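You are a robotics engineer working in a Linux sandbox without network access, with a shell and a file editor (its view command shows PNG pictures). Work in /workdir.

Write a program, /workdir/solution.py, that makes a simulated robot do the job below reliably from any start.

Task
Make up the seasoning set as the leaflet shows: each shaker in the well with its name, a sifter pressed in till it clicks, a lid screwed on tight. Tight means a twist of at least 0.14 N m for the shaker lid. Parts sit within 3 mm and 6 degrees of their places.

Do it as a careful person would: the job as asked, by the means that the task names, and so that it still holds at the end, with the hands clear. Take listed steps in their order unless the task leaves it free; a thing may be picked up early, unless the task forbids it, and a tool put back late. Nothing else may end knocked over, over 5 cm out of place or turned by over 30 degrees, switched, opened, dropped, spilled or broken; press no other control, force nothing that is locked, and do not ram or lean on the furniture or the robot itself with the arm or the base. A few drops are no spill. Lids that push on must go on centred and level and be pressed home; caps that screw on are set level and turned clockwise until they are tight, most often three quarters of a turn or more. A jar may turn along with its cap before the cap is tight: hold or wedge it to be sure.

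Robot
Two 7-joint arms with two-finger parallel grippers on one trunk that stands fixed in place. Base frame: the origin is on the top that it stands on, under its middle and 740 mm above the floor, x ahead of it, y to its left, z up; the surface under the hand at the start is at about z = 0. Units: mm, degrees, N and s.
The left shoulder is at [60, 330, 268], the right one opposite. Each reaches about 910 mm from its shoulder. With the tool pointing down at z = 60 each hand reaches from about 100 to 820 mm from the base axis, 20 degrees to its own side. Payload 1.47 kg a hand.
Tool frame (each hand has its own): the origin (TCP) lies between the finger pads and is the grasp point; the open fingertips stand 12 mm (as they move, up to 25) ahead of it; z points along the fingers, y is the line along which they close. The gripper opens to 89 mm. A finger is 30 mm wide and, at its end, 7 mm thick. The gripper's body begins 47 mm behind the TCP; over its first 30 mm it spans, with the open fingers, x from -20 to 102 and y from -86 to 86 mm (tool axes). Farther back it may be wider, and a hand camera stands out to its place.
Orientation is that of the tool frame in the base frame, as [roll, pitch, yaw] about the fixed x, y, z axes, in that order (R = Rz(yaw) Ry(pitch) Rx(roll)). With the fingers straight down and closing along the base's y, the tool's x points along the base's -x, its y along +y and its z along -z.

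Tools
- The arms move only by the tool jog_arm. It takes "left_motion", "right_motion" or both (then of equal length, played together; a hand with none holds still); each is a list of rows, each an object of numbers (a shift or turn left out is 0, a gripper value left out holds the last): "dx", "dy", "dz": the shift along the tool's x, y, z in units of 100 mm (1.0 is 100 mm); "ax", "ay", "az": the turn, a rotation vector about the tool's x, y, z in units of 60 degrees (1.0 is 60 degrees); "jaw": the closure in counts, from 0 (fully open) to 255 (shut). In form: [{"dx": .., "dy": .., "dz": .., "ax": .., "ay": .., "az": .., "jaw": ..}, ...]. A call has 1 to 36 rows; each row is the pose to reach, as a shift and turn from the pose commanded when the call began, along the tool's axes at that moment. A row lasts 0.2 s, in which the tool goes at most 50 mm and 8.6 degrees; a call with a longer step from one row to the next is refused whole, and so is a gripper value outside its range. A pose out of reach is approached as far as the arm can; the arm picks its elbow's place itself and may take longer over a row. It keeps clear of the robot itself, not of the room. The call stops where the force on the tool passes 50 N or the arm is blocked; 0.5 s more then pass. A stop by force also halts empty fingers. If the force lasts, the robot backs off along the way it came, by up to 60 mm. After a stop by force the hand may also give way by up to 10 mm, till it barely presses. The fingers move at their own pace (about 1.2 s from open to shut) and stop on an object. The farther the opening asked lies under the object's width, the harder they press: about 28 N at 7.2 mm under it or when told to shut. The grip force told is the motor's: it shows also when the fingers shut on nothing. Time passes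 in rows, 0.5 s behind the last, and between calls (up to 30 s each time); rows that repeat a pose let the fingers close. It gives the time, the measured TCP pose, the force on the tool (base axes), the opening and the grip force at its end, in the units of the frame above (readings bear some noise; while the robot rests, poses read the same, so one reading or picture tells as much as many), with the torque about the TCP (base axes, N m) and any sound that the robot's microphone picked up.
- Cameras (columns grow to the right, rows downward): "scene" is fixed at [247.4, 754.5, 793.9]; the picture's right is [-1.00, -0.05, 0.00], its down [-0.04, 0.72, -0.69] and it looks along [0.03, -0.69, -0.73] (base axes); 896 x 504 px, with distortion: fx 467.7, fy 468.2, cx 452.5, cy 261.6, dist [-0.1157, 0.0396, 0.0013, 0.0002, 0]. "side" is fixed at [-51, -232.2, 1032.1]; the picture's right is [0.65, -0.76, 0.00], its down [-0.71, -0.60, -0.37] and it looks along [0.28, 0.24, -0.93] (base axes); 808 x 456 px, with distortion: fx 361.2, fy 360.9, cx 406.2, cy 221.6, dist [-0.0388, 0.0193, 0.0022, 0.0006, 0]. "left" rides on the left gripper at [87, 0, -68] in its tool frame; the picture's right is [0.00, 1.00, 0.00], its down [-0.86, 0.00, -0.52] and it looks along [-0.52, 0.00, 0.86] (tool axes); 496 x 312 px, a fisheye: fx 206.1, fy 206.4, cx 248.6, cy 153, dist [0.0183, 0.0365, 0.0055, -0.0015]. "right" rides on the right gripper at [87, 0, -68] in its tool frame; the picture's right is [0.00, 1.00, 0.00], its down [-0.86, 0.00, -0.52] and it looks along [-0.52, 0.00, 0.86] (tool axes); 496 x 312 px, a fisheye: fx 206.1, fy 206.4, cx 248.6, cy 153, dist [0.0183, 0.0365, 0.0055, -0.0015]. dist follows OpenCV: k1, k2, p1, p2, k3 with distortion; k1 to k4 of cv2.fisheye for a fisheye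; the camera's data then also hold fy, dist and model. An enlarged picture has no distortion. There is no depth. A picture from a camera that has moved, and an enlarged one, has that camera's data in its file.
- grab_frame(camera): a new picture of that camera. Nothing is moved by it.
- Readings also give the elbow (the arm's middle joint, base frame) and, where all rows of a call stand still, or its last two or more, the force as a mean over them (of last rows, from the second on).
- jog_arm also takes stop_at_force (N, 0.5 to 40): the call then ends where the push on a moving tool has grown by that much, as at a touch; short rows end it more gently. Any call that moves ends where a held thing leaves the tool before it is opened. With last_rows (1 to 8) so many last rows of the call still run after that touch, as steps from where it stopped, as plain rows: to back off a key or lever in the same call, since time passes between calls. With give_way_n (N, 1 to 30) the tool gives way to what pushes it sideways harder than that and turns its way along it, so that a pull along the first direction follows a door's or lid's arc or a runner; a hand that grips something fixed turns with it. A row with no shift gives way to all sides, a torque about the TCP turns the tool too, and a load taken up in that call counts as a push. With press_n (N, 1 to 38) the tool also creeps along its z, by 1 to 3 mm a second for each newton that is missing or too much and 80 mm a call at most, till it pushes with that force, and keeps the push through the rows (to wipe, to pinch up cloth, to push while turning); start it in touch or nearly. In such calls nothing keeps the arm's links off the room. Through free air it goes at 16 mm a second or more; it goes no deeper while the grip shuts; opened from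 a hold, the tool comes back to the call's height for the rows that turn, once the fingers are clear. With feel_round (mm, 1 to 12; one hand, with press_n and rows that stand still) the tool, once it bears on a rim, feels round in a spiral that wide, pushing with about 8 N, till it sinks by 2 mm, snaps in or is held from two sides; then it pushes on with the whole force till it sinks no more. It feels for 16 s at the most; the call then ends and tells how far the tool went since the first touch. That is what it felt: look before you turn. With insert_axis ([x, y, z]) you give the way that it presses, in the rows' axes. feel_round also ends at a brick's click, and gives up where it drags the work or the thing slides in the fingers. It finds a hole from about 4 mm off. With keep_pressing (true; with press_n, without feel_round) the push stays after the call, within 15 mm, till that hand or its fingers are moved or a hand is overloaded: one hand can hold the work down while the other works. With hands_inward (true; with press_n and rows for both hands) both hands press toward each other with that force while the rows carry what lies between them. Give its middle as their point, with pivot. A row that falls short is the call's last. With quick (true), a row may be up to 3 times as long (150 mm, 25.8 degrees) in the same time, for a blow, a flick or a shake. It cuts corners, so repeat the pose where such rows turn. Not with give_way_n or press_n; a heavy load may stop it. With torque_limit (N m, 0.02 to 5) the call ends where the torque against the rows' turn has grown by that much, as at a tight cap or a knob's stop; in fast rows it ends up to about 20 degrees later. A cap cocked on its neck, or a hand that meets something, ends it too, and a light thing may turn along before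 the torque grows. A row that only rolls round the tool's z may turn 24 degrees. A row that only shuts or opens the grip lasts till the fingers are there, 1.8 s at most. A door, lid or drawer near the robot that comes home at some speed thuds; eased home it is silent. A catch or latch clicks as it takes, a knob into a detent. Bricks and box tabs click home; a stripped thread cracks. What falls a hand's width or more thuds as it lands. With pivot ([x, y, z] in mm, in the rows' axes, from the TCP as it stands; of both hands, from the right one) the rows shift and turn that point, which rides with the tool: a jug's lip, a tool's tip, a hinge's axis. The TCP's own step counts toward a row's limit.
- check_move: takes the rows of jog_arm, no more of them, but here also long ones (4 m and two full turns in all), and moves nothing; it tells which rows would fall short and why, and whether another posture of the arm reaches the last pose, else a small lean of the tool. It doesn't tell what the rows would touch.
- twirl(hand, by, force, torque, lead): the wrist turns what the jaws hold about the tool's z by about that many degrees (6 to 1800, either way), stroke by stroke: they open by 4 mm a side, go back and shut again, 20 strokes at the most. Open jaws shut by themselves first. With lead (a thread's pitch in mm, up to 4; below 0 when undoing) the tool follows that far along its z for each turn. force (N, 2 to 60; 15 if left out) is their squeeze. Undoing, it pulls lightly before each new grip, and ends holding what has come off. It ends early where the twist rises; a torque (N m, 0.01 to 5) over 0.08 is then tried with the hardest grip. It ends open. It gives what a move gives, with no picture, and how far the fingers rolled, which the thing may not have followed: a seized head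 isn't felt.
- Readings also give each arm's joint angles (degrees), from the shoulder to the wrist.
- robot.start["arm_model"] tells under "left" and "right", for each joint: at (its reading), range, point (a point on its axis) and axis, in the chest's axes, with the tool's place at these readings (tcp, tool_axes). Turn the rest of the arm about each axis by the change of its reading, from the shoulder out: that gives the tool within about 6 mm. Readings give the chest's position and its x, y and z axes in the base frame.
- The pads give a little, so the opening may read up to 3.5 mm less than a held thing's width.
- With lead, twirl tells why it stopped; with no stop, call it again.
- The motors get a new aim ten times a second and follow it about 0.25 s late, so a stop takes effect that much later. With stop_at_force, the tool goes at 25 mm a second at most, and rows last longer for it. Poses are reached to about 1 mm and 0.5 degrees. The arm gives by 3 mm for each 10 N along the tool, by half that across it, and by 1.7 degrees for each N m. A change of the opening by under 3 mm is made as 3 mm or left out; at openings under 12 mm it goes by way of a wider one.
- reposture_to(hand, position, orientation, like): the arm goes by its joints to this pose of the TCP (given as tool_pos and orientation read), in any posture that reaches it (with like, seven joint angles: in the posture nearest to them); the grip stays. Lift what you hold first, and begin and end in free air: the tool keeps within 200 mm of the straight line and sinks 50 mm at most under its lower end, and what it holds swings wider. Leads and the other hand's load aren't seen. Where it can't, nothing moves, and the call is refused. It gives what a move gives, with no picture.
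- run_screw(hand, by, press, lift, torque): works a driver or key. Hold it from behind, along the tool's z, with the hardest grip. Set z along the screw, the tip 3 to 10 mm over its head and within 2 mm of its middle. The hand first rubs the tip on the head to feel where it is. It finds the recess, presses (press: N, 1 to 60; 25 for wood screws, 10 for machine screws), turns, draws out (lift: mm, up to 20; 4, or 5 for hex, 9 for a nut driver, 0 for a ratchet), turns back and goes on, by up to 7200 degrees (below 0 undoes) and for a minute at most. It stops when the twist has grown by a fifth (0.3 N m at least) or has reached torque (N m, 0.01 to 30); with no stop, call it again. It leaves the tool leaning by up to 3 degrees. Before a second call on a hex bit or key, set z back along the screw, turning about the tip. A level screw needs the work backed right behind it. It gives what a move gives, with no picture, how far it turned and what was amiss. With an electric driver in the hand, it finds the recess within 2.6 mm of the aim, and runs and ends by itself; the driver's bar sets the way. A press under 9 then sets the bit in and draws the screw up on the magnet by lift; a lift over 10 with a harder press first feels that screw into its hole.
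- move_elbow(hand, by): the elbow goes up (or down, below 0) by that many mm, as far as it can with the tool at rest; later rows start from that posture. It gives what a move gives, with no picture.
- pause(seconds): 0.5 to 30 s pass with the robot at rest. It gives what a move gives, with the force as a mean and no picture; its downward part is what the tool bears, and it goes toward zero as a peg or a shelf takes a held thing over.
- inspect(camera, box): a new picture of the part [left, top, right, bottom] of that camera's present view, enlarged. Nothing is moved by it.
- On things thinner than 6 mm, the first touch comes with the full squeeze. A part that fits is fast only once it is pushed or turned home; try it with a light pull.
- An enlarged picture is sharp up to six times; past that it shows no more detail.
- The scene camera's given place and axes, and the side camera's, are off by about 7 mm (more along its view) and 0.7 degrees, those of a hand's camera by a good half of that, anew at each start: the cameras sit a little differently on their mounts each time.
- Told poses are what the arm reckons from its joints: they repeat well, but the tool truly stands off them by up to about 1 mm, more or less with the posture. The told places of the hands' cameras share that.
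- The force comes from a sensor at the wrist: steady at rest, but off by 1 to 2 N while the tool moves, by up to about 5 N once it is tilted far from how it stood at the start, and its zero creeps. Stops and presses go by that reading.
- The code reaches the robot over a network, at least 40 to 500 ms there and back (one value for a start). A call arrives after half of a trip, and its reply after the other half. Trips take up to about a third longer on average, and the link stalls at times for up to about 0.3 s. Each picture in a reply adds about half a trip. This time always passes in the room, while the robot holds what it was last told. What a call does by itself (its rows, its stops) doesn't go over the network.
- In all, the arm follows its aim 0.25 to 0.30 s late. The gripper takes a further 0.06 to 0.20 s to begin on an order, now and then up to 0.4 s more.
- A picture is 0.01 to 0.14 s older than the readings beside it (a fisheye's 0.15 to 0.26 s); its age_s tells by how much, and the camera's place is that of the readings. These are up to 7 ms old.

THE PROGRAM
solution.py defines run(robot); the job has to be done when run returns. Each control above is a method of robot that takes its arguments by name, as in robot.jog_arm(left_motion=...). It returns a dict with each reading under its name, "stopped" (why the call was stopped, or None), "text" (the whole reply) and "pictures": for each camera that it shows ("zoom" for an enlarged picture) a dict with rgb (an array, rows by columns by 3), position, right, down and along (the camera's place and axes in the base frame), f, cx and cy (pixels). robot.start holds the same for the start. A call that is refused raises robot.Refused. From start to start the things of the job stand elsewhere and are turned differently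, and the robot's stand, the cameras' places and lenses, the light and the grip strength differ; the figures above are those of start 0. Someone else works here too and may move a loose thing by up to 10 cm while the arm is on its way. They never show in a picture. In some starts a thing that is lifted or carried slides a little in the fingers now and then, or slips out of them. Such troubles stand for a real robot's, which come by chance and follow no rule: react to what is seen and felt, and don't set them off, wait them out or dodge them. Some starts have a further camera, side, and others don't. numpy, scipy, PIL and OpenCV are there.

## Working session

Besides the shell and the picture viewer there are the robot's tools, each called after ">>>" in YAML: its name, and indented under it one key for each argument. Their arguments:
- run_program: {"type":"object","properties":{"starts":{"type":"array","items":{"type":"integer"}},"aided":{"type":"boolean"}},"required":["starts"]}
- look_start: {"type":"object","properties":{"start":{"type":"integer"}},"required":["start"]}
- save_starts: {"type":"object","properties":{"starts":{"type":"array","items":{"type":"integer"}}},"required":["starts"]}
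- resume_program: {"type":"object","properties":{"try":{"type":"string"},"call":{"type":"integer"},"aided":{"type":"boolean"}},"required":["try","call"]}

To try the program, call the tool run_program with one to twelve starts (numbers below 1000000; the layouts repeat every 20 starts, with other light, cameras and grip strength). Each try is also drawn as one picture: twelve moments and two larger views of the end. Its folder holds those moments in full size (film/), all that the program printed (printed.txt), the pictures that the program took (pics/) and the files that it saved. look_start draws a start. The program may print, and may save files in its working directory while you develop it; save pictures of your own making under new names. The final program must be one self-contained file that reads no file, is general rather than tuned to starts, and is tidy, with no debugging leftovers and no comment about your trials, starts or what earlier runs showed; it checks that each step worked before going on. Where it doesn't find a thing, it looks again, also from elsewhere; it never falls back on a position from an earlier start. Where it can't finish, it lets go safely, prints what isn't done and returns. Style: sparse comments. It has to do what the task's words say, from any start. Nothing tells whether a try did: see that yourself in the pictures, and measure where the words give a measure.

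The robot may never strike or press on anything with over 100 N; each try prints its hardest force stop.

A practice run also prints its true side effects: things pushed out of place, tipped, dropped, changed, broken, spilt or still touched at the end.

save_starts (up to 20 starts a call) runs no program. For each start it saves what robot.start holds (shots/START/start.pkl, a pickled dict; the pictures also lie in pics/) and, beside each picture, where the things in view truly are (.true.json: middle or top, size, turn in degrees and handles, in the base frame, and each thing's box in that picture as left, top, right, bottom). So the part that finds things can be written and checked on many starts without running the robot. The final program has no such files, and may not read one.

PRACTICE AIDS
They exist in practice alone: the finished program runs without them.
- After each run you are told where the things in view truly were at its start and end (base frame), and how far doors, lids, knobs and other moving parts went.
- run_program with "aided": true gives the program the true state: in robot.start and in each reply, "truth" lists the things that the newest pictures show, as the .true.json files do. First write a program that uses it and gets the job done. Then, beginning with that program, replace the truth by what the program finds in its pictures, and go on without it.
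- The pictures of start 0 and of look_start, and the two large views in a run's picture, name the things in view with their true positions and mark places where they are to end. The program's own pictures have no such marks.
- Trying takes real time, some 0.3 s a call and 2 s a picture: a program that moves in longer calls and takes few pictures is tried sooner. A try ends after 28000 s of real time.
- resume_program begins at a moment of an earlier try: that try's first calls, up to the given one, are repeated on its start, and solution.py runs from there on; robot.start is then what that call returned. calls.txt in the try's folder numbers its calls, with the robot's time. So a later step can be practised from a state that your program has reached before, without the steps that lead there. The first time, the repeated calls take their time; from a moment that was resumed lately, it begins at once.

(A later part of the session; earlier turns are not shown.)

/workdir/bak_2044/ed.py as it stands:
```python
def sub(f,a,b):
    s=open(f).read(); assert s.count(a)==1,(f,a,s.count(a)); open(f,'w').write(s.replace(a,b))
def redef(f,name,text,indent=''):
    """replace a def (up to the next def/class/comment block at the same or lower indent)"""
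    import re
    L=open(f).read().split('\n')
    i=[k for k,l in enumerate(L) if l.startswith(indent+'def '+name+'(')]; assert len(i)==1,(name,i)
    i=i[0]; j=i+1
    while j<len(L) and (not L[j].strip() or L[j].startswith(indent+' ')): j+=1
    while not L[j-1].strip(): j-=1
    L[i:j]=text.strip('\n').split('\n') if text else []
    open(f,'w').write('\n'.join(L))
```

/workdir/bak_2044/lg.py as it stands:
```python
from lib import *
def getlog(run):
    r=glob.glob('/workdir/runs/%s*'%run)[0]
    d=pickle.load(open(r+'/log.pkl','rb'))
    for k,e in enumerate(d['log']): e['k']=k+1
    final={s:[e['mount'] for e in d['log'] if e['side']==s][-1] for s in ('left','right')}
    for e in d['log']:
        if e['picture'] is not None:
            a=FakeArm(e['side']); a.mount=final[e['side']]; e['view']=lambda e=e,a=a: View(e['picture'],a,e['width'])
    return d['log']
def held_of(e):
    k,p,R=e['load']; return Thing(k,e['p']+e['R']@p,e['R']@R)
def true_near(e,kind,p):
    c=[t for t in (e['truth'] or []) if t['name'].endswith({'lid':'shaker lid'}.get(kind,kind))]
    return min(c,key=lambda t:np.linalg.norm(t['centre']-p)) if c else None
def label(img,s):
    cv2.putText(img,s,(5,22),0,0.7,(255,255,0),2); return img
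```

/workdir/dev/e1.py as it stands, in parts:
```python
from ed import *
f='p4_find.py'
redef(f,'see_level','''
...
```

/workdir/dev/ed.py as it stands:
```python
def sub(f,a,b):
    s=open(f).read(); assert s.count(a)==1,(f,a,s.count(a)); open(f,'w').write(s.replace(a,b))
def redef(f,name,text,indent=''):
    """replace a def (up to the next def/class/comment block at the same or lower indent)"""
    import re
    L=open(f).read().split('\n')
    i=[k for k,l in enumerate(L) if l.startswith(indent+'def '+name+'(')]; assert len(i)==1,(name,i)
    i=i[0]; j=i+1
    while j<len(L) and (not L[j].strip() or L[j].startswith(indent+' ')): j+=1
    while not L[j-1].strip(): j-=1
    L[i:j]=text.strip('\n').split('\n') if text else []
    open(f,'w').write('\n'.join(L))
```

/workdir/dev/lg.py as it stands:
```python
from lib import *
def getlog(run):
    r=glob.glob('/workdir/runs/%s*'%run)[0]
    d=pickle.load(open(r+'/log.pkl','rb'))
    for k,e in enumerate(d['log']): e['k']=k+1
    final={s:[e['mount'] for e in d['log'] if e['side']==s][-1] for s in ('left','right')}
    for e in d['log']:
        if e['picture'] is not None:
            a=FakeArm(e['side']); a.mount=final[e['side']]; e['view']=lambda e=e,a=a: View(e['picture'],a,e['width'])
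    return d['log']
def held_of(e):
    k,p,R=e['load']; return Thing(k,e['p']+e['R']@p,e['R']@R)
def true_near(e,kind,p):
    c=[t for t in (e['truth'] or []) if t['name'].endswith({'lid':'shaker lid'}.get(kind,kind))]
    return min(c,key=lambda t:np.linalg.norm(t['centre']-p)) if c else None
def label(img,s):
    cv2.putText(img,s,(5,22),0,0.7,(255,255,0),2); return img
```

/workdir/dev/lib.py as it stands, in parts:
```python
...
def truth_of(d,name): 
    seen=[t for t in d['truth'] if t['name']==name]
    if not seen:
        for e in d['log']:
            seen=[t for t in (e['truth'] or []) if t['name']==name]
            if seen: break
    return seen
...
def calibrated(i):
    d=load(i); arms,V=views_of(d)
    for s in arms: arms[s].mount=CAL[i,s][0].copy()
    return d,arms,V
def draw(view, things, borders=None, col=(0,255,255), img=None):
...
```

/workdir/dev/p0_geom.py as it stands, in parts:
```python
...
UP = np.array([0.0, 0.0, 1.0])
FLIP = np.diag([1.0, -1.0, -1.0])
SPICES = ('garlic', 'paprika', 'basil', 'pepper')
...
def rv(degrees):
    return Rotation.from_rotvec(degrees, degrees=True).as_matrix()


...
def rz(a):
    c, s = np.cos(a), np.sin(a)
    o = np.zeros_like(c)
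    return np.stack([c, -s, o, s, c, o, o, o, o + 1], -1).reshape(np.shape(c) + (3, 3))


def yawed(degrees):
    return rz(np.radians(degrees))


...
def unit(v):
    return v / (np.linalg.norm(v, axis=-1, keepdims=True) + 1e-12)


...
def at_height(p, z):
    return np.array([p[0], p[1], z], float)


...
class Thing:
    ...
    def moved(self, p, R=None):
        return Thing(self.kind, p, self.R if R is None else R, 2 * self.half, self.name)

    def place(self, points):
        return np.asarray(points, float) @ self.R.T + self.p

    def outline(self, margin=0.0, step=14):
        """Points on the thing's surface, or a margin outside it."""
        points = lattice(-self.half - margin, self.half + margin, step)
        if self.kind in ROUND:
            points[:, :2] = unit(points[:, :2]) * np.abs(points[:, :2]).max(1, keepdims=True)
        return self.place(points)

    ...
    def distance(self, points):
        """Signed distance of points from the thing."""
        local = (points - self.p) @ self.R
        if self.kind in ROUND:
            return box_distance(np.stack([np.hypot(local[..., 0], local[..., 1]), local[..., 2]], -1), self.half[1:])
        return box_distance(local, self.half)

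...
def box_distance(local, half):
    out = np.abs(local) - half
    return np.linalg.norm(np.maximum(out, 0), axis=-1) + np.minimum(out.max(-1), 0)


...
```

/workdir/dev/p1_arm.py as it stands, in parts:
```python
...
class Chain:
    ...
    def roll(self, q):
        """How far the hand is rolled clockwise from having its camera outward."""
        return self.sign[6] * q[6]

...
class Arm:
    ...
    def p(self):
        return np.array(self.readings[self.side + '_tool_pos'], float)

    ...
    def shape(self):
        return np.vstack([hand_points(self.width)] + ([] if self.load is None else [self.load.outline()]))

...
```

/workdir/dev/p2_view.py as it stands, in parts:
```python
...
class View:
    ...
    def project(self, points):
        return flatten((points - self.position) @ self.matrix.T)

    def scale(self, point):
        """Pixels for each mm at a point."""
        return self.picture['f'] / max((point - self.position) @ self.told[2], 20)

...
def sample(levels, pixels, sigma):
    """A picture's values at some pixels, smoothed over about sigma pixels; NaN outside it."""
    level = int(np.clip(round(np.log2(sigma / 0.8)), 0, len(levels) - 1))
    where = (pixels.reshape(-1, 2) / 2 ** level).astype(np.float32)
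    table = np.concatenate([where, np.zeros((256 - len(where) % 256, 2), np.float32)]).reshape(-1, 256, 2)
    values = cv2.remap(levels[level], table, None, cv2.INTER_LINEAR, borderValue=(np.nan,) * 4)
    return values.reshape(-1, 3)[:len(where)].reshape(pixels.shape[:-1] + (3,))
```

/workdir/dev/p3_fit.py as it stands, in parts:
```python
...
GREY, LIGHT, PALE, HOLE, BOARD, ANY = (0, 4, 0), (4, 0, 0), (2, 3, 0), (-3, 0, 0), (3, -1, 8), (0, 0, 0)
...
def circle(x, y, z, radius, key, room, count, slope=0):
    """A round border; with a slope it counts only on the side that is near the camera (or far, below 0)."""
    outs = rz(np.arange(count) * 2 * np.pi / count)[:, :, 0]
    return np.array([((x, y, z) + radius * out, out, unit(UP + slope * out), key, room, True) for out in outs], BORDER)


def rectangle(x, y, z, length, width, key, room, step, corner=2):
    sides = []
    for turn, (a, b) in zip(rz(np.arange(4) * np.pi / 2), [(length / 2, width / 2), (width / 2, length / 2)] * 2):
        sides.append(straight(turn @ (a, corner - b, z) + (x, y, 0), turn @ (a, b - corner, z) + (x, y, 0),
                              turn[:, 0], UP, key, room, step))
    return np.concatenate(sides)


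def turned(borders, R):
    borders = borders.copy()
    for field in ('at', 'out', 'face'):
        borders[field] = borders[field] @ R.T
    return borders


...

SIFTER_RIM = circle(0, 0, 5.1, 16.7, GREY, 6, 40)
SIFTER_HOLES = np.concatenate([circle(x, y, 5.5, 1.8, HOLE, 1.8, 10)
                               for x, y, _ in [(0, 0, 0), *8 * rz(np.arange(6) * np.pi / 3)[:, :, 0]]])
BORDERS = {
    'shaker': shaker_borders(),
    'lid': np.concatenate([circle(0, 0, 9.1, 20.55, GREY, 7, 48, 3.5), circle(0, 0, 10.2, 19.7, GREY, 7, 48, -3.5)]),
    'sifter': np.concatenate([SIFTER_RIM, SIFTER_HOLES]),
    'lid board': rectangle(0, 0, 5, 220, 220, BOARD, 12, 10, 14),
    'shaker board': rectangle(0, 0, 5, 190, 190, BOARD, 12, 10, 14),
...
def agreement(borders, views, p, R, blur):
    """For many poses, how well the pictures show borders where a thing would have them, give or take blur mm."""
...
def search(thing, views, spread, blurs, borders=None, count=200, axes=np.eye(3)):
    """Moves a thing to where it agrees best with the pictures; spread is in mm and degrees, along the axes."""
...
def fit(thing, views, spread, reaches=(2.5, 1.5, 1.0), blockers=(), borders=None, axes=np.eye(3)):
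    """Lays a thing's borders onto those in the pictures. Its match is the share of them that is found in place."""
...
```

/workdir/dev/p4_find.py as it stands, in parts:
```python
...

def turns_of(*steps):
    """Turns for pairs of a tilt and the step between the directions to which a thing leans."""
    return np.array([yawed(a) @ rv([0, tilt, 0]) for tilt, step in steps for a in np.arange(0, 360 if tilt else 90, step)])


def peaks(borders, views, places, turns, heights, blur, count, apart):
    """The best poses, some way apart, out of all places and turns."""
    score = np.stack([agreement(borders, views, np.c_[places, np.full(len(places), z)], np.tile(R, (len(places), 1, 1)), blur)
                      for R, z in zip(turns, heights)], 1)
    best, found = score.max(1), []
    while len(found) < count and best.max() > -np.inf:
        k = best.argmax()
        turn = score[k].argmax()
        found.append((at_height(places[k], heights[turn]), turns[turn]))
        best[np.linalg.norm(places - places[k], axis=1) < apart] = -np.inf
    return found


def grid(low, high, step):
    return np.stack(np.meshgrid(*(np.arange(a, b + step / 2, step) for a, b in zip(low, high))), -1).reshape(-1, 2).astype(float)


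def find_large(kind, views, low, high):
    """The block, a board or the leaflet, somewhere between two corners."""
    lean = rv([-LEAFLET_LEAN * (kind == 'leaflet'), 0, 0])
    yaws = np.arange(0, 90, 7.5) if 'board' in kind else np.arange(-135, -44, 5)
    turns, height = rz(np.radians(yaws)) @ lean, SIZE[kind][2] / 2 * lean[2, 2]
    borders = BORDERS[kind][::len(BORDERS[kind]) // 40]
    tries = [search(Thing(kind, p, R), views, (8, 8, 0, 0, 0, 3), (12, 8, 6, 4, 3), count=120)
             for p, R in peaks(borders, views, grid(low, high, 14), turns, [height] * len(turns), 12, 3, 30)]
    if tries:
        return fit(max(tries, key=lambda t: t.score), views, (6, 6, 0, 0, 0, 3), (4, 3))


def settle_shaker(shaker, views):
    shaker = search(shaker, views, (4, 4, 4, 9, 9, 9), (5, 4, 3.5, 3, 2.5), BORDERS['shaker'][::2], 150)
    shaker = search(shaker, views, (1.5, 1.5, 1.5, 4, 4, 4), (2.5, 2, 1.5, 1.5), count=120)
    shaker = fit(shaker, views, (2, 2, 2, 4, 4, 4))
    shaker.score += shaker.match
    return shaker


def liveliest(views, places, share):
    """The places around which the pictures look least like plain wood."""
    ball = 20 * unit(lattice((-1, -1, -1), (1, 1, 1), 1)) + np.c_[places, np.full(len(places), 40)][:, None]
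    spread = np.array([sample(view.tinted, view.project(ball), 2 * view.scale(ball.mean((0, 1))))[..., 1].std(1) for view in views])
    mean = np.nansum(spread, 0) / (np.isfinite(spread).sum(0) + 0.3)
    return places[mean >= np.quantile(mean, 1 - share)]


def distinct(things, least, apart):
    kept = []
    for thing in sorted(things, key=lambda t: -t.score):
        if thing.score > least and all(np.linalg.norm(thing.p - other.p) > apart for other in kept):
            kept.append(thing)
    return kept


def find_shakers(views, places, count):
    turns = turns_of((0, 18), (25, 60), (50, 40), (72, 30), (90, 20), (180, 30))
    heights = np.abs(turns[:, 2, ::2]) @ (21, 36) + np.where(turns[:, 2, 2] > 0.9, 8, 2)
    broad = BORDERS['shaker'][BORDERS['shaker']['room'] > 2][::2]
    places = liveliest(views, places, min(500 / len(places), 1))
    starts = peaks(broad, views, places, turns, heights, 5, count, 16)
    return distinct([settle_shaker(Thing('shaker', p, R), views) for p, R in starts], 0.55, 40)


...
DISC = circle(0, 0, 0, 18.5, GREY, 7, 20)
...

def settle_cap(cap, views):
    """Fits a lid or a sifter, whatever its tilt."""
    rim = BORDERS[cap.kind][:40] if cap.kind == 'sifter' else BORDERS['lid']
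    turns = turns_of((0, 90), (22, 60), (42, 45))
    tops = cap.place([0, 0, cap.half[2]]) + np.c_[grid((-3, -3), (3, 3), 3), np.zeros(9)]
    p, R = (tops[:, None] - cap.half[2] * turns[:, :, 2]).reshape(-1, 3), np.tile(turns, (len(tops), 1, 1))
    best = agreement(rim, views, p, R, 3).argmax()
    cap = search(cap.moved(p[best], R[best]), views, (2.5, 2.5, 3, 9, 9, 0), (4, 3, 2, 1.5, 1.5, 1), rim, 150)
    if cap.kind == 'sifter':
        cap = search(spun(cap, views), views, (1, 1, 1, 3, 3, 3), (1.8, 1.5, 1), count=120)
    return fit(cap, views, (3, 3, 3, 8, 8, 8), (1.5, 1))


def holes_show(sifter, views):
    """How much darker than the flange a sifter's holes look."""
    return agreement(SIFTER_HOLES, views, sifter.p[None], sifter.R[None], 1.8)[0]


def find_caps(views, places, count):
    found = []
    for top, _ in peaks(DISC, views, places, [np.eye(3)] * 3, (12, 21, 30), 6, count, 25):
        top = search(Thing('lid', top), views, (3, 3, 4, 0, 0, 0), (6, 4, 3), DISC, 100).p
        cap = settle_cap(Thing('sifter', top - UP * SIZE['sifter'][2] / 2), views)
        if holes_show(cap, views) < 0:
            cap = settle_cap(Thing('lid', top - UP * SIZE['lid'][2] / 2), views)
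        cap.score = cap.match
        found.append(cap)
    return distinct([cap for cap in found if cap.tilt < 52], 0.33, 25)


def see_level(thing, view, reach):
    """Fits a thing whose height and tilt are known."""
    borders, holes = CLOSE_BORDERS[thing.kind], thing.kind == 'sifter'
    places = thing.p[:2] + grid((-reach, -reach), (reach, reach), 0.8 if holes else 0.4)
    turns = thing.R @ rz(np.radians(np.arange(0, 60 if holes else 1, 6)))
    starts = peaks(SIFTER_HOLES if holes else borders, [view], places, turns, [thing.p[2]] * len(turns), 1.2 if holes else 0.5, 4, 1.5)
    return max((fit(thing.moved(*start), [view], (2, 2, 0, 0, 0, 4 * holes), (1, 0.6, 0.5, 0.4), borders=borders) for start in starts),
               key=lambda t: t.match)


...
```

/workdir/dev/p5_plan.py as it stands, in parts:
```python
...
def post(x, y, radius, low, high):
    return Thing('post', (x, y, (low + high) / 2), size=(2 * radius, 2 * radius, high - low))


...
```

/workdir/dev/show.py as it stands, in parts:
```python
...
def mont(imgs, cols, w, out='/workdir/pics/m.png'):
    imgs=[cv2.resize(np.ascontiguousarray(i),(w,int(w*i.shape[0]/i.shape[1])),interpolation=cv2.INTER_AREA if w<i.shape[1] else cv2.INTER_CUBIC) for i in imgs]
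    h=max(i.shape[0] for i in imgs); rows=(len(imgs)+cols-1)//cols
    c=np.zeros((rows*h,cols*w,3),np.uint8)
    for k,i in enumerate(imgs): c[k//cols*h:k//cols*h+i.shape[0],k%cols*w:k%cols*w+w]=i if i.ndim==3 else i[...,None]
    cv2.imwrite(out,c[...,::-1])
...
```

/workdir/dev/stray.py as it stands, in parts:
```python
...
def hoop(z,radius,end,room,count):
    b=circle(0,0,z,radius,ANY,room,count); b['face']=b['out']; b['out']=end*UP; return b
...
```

```bash
cd /workdir/dev; python3 - <<'E'
from ed import *
sub('p3_fit.py','''def rectangle(''','''def hoop(z, radius, end, room, count):
    """The end of a round wall, as seen on that wall."""
    borders = circle(0, 0, z, radius, ANY, room, count)
    borders['face'], borders['out'] = borders['out'], end * UP
    return borders


def rectangle(''')
sub('p3_fit.py','''SIFTER_RIM = circle(0, 0, 5.1, 16.7, GREY, 6, 40)
''','')
sub('p3_fit.py','''    'lid': np.concatenate([circle(0, 0, 9.1, 20.55, GREY, 7, 48, 3.5), circle(0, 0, 10.2, 19.7, GREY, 7, 48, -3.5)]),
    'sifter': np.concatenate([SIFTER_RIM, SIFTER_HOLES]),
''','''    'lid': np.concatenate([circle(0, 0, 10, 19.65, ANY, 4, 36), hoop(9.6, 20.2, 1, 4, 36), hoop(-10, 20.7, -1, 4, 36),
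                           turned(circle(0, 0, 10, 20.7, ANY, 3, 36), FLIP), turned(circle(0, 0, 10, 18.3, ANY, 2, 36), FLIP)]),
    'sifter': np.concatenate([circle(0, 0, 5.5, 16.4, ANY, 4, 36), hoop(1.5, 16.87, -1, 2, 24), SIFTER_HOLES, turned(SIFTER_HOLES, FLIP),
                              turned(circle(0, 0, -1.5, 16.8, ANY, 3, 36), FLIP), turned(circle(0, 0, 5.5, 12.6, ANY, 2, 24), FLIP)]),
''')
redef('p4_find.py','turns_of','''
def turns_of(*steps):
    """Turns for pairs of a tilt and the step between the directions to which a thing leans."""
    return np.array([yawed(a) @ rv([0, tilt, 0]) for tilt, step in steps for a in np.arange(0, 360 if tilt else 90, step)])


def floor_under(places, supports):
    """The height of what lies under each place."""
    floor = np.zeros(places.shape[:-1])
    for thing in supports:
        inside = box_distance((places - thing.p[:2]) @ thing.R[:2, :2], thing.half[:2]) < -4
        floor = np.maximum(floor, inside * (thing.p[2] + thing.half[2]))
    return floor


def rest_heights(kind, places, turns, supports):
    """For each turn and place, how high a thing's middle is when it lies there."""
    outlines = Thing(kind, (0, 0, 0)).outline(step=18) @ turns.transpose(0, 2, 1)
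    supports = [t for t in supports if t.distance(np.c_[places, np.full(len(places), t.p[2])]).min() < 40]
    return np.array([(floor_under(places[:, None] + points[:, :2], supports) - points[:, 2]).max(1) for points in outlines])
''')
redef('p4_find.py','peaks','''
def peaks(borders, views, places, turns, heights, blur, count, apart):
    """The best poses, some way apart, out of all places and turns."""
    heights = np.broadcast_to(heights, (len(turns), len(places)))
    score = np.stack([agreement(borders, views, np.c_[places, z], np.tile(R, (len(places), 1, 1)), blur)
                      for R, z in zip(turns, heights)], 1)
    best, found = score.max(1), []
    while len(found) < count and best.max() > -np.inf:
        k = best.argmax()
        turn = score[k].argmax()
        found.append((at_height(places[k], heights[turn, k]), turns[turn]))
        best[np.linalg.norm(places - places[k], axis=1) < apart] = -np.inf
    return found
''')
sub('p4_find.py','turns, [height] * len(turns), 12','turns, height, 12')
sub('p4_find.py','[thing.p[2]] * len(turns), 1.2','thing.p[2], 1.2')
redef('p4_find.py','find_shakers','''
def find_shakers(views, places, count, supports):
    turns = turns_of((0, 18), (25, 60), (50, 40), (72, 30), (90, 20), (180, 30))
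    broad = BORDERS['shaker'][BORDERS['shaker']['room'] > 2][::2]
    places = liveliest(views, places, min(500 / len(places), 1))
    starts = peaks(broad, views, places, turns, rest_heights('shaker', places, turns, supports), 5, count, 16)
    return distinct([settle_shaker(Thing('shaker', p, R), views) for p, R in starts], 0.55, 40)
''')
redef('p4_find.py','spun','''
CAP_TURNS = {'sifter': [turns_of((0, 90), (25, 45), (55, 30)), turns_of((125, 30), (155, 45), (180, 360))],
             'lid': [turns_of((0, 90), (25, 45), (50, 30)), turns_of((90, 15)), turns_of((130, 30), (155, 45), (180, 360))]}


def spun(sifter, views):
    """A sifter, turned so that its holes lie on those in the pictures."""
    R = sifter.R @ rz(np.radians(np.arange(0, 60, 3.0)))
    return sifter.moved(sifter.p, R[agreement(BORDERS['sifter'], views, np.tile(sifter.p, (len(R), 1)), R, 1.8).argmax()])
''')
redef('p4_find.py','settle_cap','''
def settle_cap(cap, views):
    broad = BORDERS[cap.kind][BORDERS[cap.kind]['room'] >= 2]
    cap = search(cap, views, (2, 2, 3, 8, 8, 8), (3, 2.5, 2, 1.5, 1.2), broad, 150)
    cap = search(spun(cap, views) if cap.kind == 'sifter' else cap, views, (1, 1, 1, 3, 3, 3), (1.8, 1.2, 0.8), count=120)
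    cap = fit(cap, views, (3, 3, 3, 8, 8, 8), (1.5, 1))
    cap.score = cap.score / len(views) ** 0.5 * 2 ** 0.5 + cap.match
    return cap
''')
redef('p4_find.py','holes_show','''
def right_way_up(lid, views):
    """A lid's two ends have the same outline, but its top is smooth and its inside fluted."""
    shown = [unit(view.position - lid.p) @ lid.R[:, 2] * view.inside(view.project(lid.p)) for view in views]
    view, shown = max(zip(views, shown), key=lambda pair: abs(pair[1]))
    rings = np.multiply.outer((11, 13, 15, 16.5), rz(np.arange(90) * np.pi / 45)[:, :, 0]) + np.sign(shown) * lid.half[2] * UP
    light = sample(view.tinted, view.project(lid.place(rings)), 0.5 * view.scale(lid.p))[..., 0]
    smooth = np.abs(light - np.roll(light, 2, 1)).mean() < 0.033
    if abs(shown) < 0.3 or smooth == (shown > 0):
        return lid
    return fit(lid.moved(lid.p, lid.R @ FLIP), views, (3, 3, 3, 8, 8, 8), (1.5, 1))


def find_cap(views, places, supports):
    """The likeliest lid or sifter at one of some places, whichever way up it lies."""
    found = []
    for kind, families in CAP_TURNS.items():
        broad = BORDERS[kind][BORDERS[kind]['room'] >= 2]
        for turns in families:
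            starts = peaks(broad, views, places, turns, rest_heights(kind, places, turns, supports), 2.5, 2, 6)
            found += [settle_cap(Thing(kind, p, R), views) for p, R in starts]
    return max(found, key=lambda cap: cap.score)
''')
redef('p4_find.py','find_caps','''
def find_caps(views, places, count, supports):
    heights = floor_under(places, supports) + np.array([[10], [20], [30]])
    tops = [p for p, _ in peaks(DISC, views, places, [np.eye(3)] * 3, heights, 6, count, 25)]
    return distinct([find_cap(views, grid(p[:2] - 9, p[:2] + 9, 3), supports) for p in tops], 0.3, 25)
''')
E
cat > t_caps.py <<'E'
from lib import *
def supports_of(d):
    S=[]
    for kind,name in (('block','seasoning block'),('shaker board','shaker board'),('lid board','lid board')):
        t=truth_of(d,name)[0]; S.append(Thing(kind,t['centre'],yawed(t['yaw'])))
    return S
if __name__=='__main__':
  for i in ([int(a) for a in sys.argv[2:]] or range(20)):
    d,arms,V=calibrated(i); t0=time.time(); line='%2d '%i; S=supports_of(d)
    VL=[v for v in V if v.side=='left' and v.tag=='survey']; VR=[v for v in V if v.side=='right' and v.tag=='survey']
    if sys.argv[1]=='caps':
        P=grid((0,-440),(520,170),6); fixed=[post(0,0,56,0,110),post(60,330,66,0,340),post(60,-330,66,0,340),S[0]]
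        P=P[np.min([t.distance(np.c_[P,np.full(len(P),10)]) for t in fixed],0)>8]
        F=find_caps(VR,P,12,S); T=truth_of(d,'sifter')+truth_of(d,'shaker lid'); P=np.array([t['centre'] for t in T])
        for f in F:
            e=np.linalg.norm(P-f.p,axis=1); k=e.argmin()
            ok=e[k]<5 and T[k]['name'].endswith(f.kind); 
            line+=' %s%s(%.2f,%.2f)'%(f.kind[0].upper() if e[k]<25 else '-','!' if e[k]<25 and not ok else '~' if e[k]<25 and abs(f.tilt-T[k]['tilt'])>10 else '',f.score-f.match,f.match)
    else:
        F=find_shakers(VL,grid((90,110),(540,680),8),10,S); T=np.array([truth_of(d,n+' shaker')[0]['centre'] for n in SPICES])
        for f in sorted(F,key=lambda f:-f.score):
            e=np.linalg.norm(T-f.p,axis=1); k=e.argmin(); line+=' %s%.2f'%(SPICES[k][:2].upper() if e[k]<5 else SPICES[k][:2] if e[k]<45 else '--',f.score)
    print(line,'%.0fs'%(time.time()-t0),flush=True)
E
export OMP_NUM_THREADS=1 OPENBLAS_NUM_THREADS=1; (timeout 570 python3 t_caps.py caps 0 1 2 3 4 5 6 7 8 9 > a.txt 2>&1 &  timeout 570 python3 t_caps.py caps 10 11 12 13 14 15 16 17 18 19 > b.txt 2>&1; wait); cat a.txt b.txt
```

```text
 0  S(0.57,0.68) S(0.46,0.70) S(0.37,0.65) L(0.23,0.57) L(0.15,0.60) L(0.13,0.61) L(0.18,0.54) L!(0.22,0.27) 29s
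 1  S(0.57,0.68) S(0.50,0.68) S(0.36,0.70) L(0.20,0.62) L(0.24,0.57) L(0.16,0.60) L(0.20,0.55) -(0.06,0.31) -(0.04,0.32) -(0.12,0.23) 30s
 2  S(0.42,0.64) S(0.33,0.70) S(0.39,0.62) S(0.33,0.66) L(0.29,0.61) L(0.18,0.63) L(0.17,0.63) L(0.14,0.62) 28s
 3  S(0.65,0.71) S(0.56,0.74) S(0.51,0.70) S(0.49,0.67) L(0.20,0.68) L(0.17,0.64) L(0.19,0.58) L(0.17,0.52) -(0.15,0.21) -(0.07,0.27) 34s
 4  S(0.75,0.63) S(0.69,0.63) S(0.62,0.60) S(0.47,0.64) L(0.19,0.56) L(0.24,0.50) L(0.18,0.55) L(0.22,0.49) -(0.14,0.28) 31s
 5  S(0.44,0.67) S(0.40,0.58) L(0.29,0.62) S(0.28,0.60) L(0.21,0.59) L(0.22,0.57) L(0.17,0.54) L!(0.19,0.36) -(0.09,0.22) 34s
 6  S(0.64,0.72) S(0.52,0.72) S(0.49,0.75) S(0.49,0.63) L(0.31,0.62) L(0.24,0.61) L(0.16,0.56) L~(0.09,0.44) -(0.07,0.30) -(0.08,0.28) -(0.05,0.29) 33s
 7  S(0.56,0.69) S(0.51,0.68) S(0.38,0.70) L(0.29,0.66) L(0.17,0.58) L(0.16,0.57) L(0.15,0.57) S!(0.02,0.53) -(0.13,0.24) 29s
 8  S(0.42,0.63) S(0.32,0.61) S(0.24,0.68) S(0.31,0.58) L(0.23,0.54) L(0.19,0.46) L(0.18,0.43) -(0.15,0.21) 38s
 9  S(0.55,0.64) S(0.44,0.66) S(0.46,0.62) S(0.36,0.71) L(0.29,0.58) L(0.18,0.63) L(0.17,0.53) L(0.13,0.55) -(0.14,0.23) 41s
10  S(0.52,0.73) S(0.51,0.70) S(0.47,0.73) S(0.50,0.68) L(0.30,0.67) L(0.26,0.61) L(0.25,0.59) L(0.16,0.54) 31s
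11  S(0.66,0.68) S(0.69,0.64) S(0.50,0.59) S(0.43,0.54) L(0.25,0.60) L(0.17,0.56) L~(0.23,0.47) L(0.18,0.49) -(0.11,0.21) 25s
12  S(0.41,0.69) S(0.35,0.64) S(0.26,0.68) S(0.27,0.60) L(0.16,0.69) L(0.15,0.59) L(0.15,0.56) L(0.17,0.54) 27s
13  S(0.56,0.71) S(0.51,0.76) S(0.41,0.73) L(0.32,0.65) S(0.11,0.77) L(0.21,0.59) L(0.18,0.51) L(0.16,0.52) -(0.06,0.36) -(0.14,0.26) 35s
14  S(0.42,0.71) S(0.36,0.59) S(0.26,0.68) S(0.33,0.58) L(0.31,0.58) L(0.13,0.60) L(0.17,0.54) L(0.14,0.56) -(0.11,0.22) 34s
15  S(0.68,0.70) S(0.61,0.70) S(0.46,0.66) S(0.47,0.59) L(0.29,0.62) L(0.20,0.63) L(0.17,0.52) L(0.16,0.53) -(0.07,0.35) -(0.14,0.24) 32s
16  S(0.59,0.65) S(0.53,0.66) S(0.45,0.69) S(0.46,0.61) L(0.28,0.54) L(0.21,0.58) L~(0.32,0.40) L(0.21,0.48) -(0.09,0.26) 30s
17  S(0.60,0.66) S(0.52,0.63) S(0.40,0.74) L(0.31,0.60) L(0.31,0.56) L(0.23,0.54) L(0.18,0.57) L!(0.26,0.23) -(0.15,0.27) 33s
18  S(0.60,0.70) S(0.49,0.70) S(0.41,0.65) L(0.32,0.59) S(0.26,0.62) L(0.18,0.60) L(0.19,0.51) L(0.13,0.55) 36s
19  S(0.43,0.71) L(0.31,0.60) S(0.33,0.56) S(0.28,0.58) L(0.25,0.60) S(0.20,0.52) L(0.18,0.50) -(0.14,0.25) -(0.07,0.30) 40s
```

```bash
cd /workdir/dev; cat > t_c2.py <<'E'
from t_caps import *
ims=[]
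for i in (0,1,5,7,8,17,19):
    d,arms,V=calibrated(i); S=supports_of(d); VR=[v for v in V if v.side=='right' and v.tag=='survey']
    P=grid((0,-440),(520,170),6); fixed=[post(0,0,56,0,110),post(60,330,66,0,340),post(60,-330,66,0,340),S[0]]
    P=P[np.min([t.distance(np.c_[P,np.full(len(P),10)]) for t in fixed],0)>8]
    heights = floor_under(P, S) + np.array([[10], [20], [30]])
    tops = np.array([p for p, _ in peaks(DISC, VR, P, [np.eye(3)] * 3, heights, 6, 14, 25)])
    for t in truth_of(d,'sifter')+truth_of(d,'shaker lid'):
        c=np.array(t['centre']); e=np.linalg.norm(tops[:,:2]-c[:2],axis=1); k=e.argmin()
        if e[k]>7 or k>11:
            print(i,t['name'],c,t['tilt'],'rank',k,tops[k]-c)
            for v in VR:
                if v.inside(v.project(c),-10):
                    u=v.project(c); s=v.scale(c)*45; im=np.pad(draw(v,[]),((200,200),(200,200),(0,0))); u=u+200
                    ims.append(label(cv2.resize(im[int(u[1]-s):int(u[1]+s),int(u[0]-s):int(u[0]+s)],(240,240)),'%d %s'%(i,t['name'][-6:])))
mont(ims,8,240)
E
python3 t_c2.py
```

```text
0 shaker lid [ 298. -274.   20.] 0 rank 5 [ 8.  2. 20.]Traceback (most recent call last):
  File "/workdir/dev/t_c2.py", line 16, in <module>
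    ims.append(label(cv2.resize(im[int(u[1]-s):int(u[1]+s),int(u[0]-s):int(u[0]+s)],(240,240)),'%d %s'%(i,t['name'][-6:])))
               ^^^^^
NameError: name 'label' is not defined
```

View /workdir/pics/m.png

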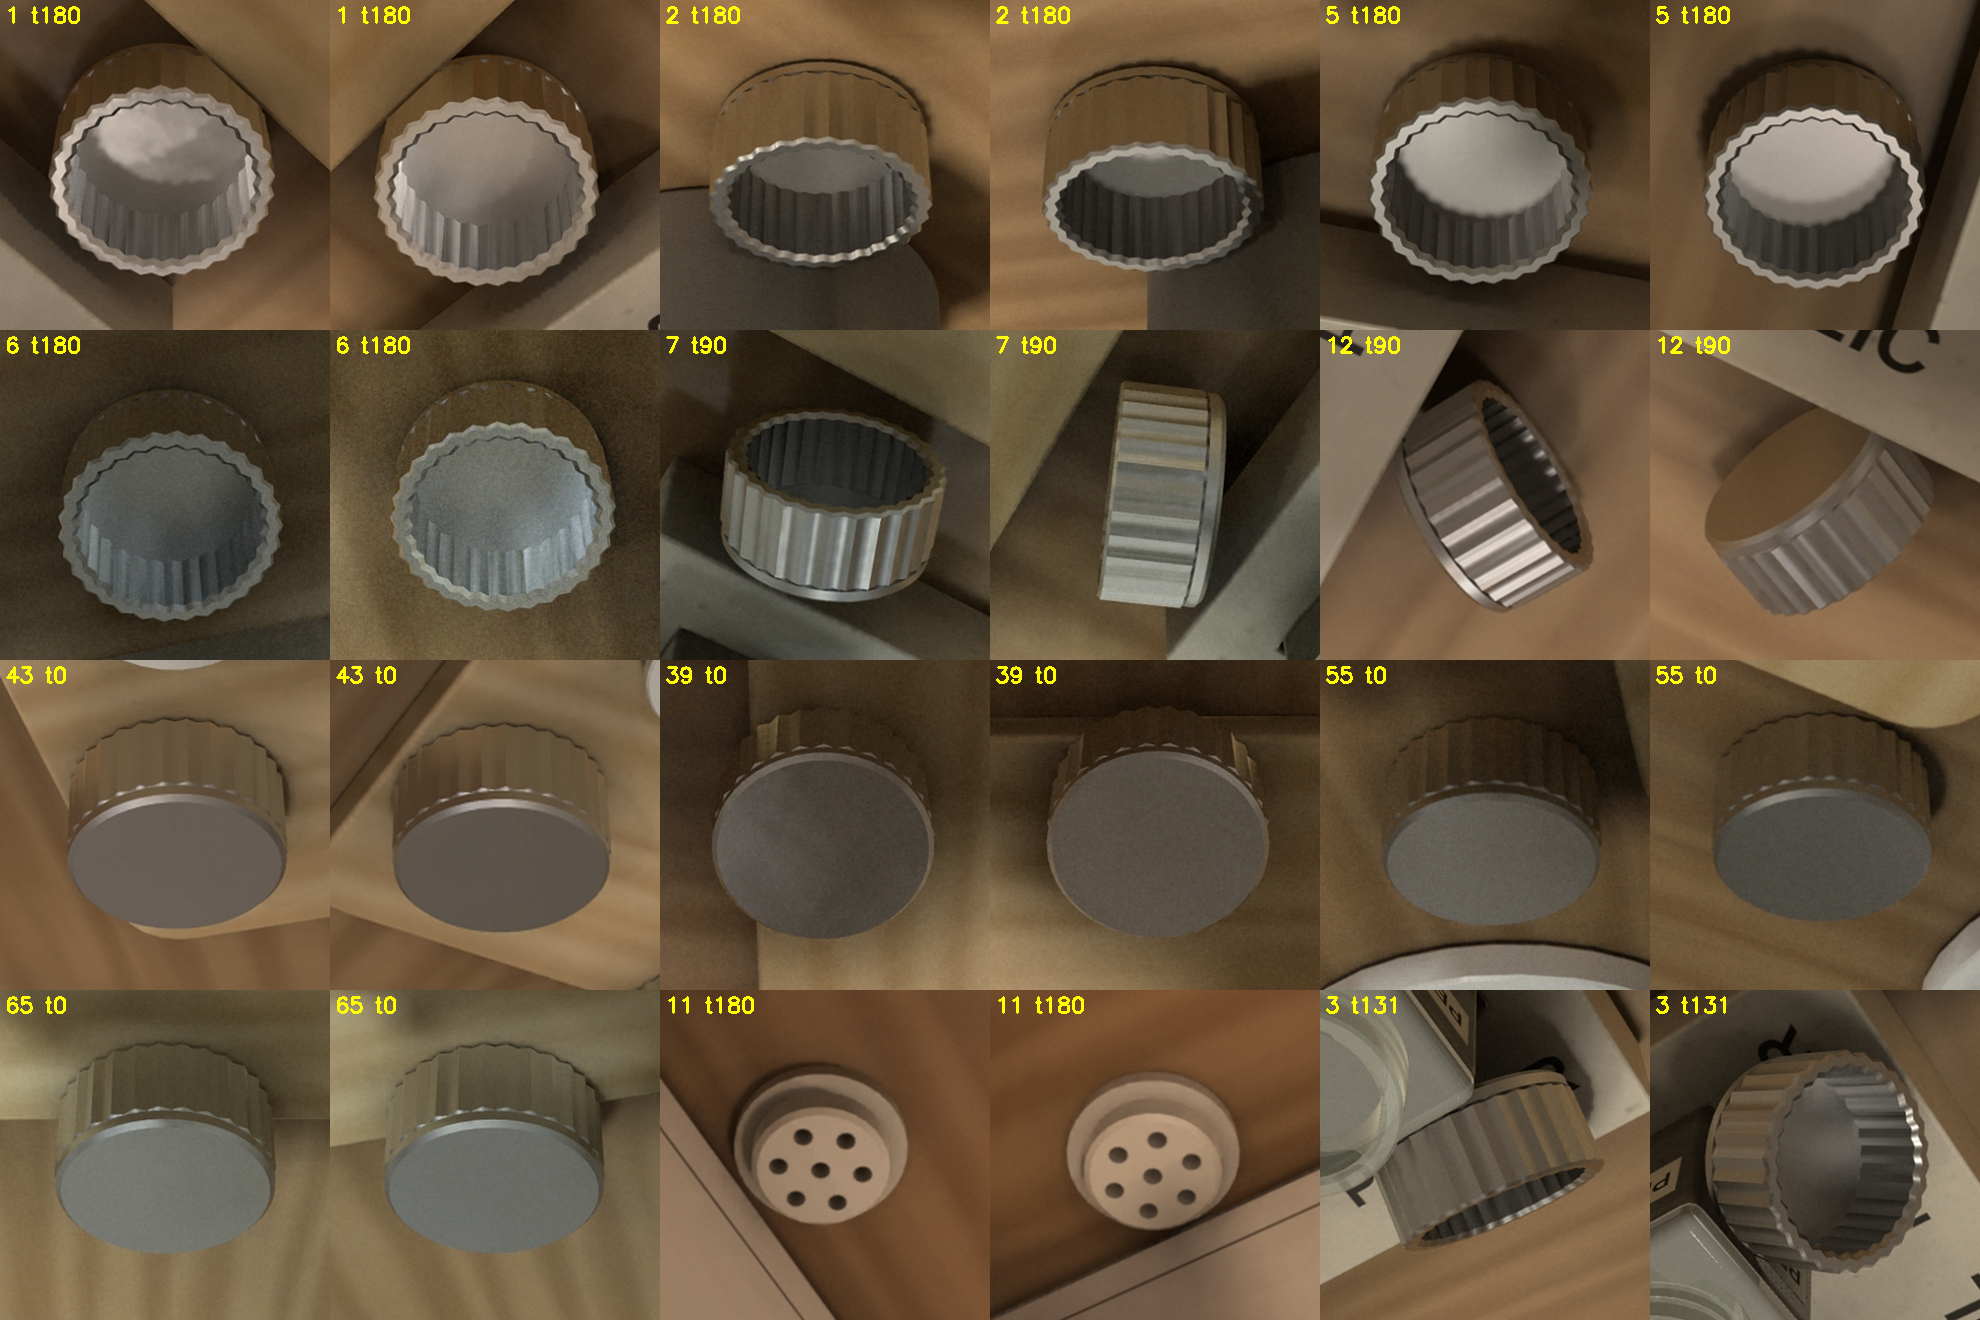

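```bash
cd /workdir/dev; python3 - <<'E'
from ed import *
redef('p4_find.py','find_caps','''
def find_caps(views, places, count, supports):
    heights = floor_under(places, supports) + np.array([[11], [21]])
    tops = [search(Thing('lid', p), views, (3, 3, 4, 0, 0, 0), (6, 4, 3), DISC, 100).p
            for p, _ in peaks(DISC, views, places, [np.eye(3)] * 2, heights, 6, count, 25)]
    return distinct([find_cap(views, grid(p[:2] - 9, p[:2] + 9, 3), supports) for p in tops], 0.3, 25)
''')
E
cat > t_c2.py <<'E'
from t_caps import *
from lg import label
ims=[]
for i in (0,1,5,7,8,17,19):
    d,arms,V=calibrated(i); S=supports_of(d); VR=[v for v in V if v.side=='right' and v.tag=='survey']
    P=grid((0,-440),(520,170),6); fixed=[post(0,0,56,0,110),post(60,330,66,0,340),post(60,-330,66,0,340),S[0]]
    P=P[np.min([t.distance(np.c_[P,np.full(len(P),10)]) for t in fixed],0)>8]
    heights = floor_under(P, S) + np.array([[11], [21]])
    tops = np.array([search(Thing('lid', p), VR, (3, 3, 4, 0, 0, 0), (6, 4, 3), DISC, 100).p for p, _ in peaks(DISC, VR, P, [np.eye(3)] * 2, heights, 6, 14, 25)])
    for t in truth_of(d,'sifter')+truth_of(d,'shaker lid'):
        c=np.array(t['centre']); e=np.linalg.norm(tops[:,:2]-c[:2],axis=1); k=e.argmin()
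        f=find_cap(VR,grid(tops[k,:2]-9,tops[k,:2]+9,3),S) if e[k]<30 else None
        if f is None or k>11 or np.linalg.norm(f.p-c)>5 or not t['name'].endswith(f.kind):
            print(i,t['name'],c,t['tilt'],'rank',k,tops[k]-c, f and (f.kind,f.p-c,f.tilt,f.score,f.match))
            for v in VR:
                if v.inside(v.project(c),-10):
                    u=v.project(c); s=v.scale(c)*45; im=np.pad(draw(v,[f] if f else []),((200,200),(200,200),(0,0))); u=u+200
                    ims.append(label(cv2.resize(im[int(u[1]-s):int(u[1]+s),int(u[0]-s):int(u[0]+s)],(240,240)),'%d %s'%(i,t['name'][-6:])))
mont(ims,8,240)
E
python3 t_c2.py
```

```text
0 sifter [ 126. -240.    6.] 0 rank 7 [ 2.89 -0.06  5.29] ('lid', array([ 5.13, -2.09, -3.97]), np.float64(166.48914796154952), np.float64(0.4726491197888587), np.float64(0.23039386387777336))
1 sifter [  42. -217.    6.] 0 rank 13 [33.4  27.72  9.64] None
5 sifter [ 114. -216.    6.] 0 rank 7 [0.13 1.93 3.02] ('lid', array([ 6.02,  1.66, -4.14]), np.float64(165.84018913009922), np.float64(0.5375809181049602), np.float64(0.23154706573967834))
7 sifter [  53. -179.    6.] 0 rank 9 [1.18 2.32 4.43] ('sifter', array([ 7.93,  7.01, 11.07]), np.float64(163.39375745151312), np.float64(0.533855273760597), np.float64(0.5134191408894094))
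8 shaker lid [  85. -215.   10.] 0 rank 9 [4.81 0.21 4.62] ('lid', array([6.75, 0.55, 4.09]), np.float64(19.290858734610907), np.float64(0.4797146264126376), np.float64(0.4435846226159542))
17 sifter [ 112. -189.    6.] 0 rank 7 [-0.21  3.01  5.38] ('lid', array([ 1.98,  5.85, -1.48]), np.float64(169.34013027079544), np.float64(0.5068736480873747), np.float64(0.24695818992474908))
19 sifter [266.   1.  12.] 42 rank 6 [-0.24  2.32  6.85] ('sifter', array([-3.07, -0.92, -4.  ]), np.float64(24.176471330627084), np.float64(0.4685845322970798), np.float64(0.313309619352873))
19 shaker lid [  75. -215.   10.] 0 rank 11 [-1.76 -0.21  4.73] ('lid', array([3.91, 2.22, 5.47]), np.float64(9.13209734750714), np.float64(0.6443738727492426), np.float64(0.6191935647251541))
```

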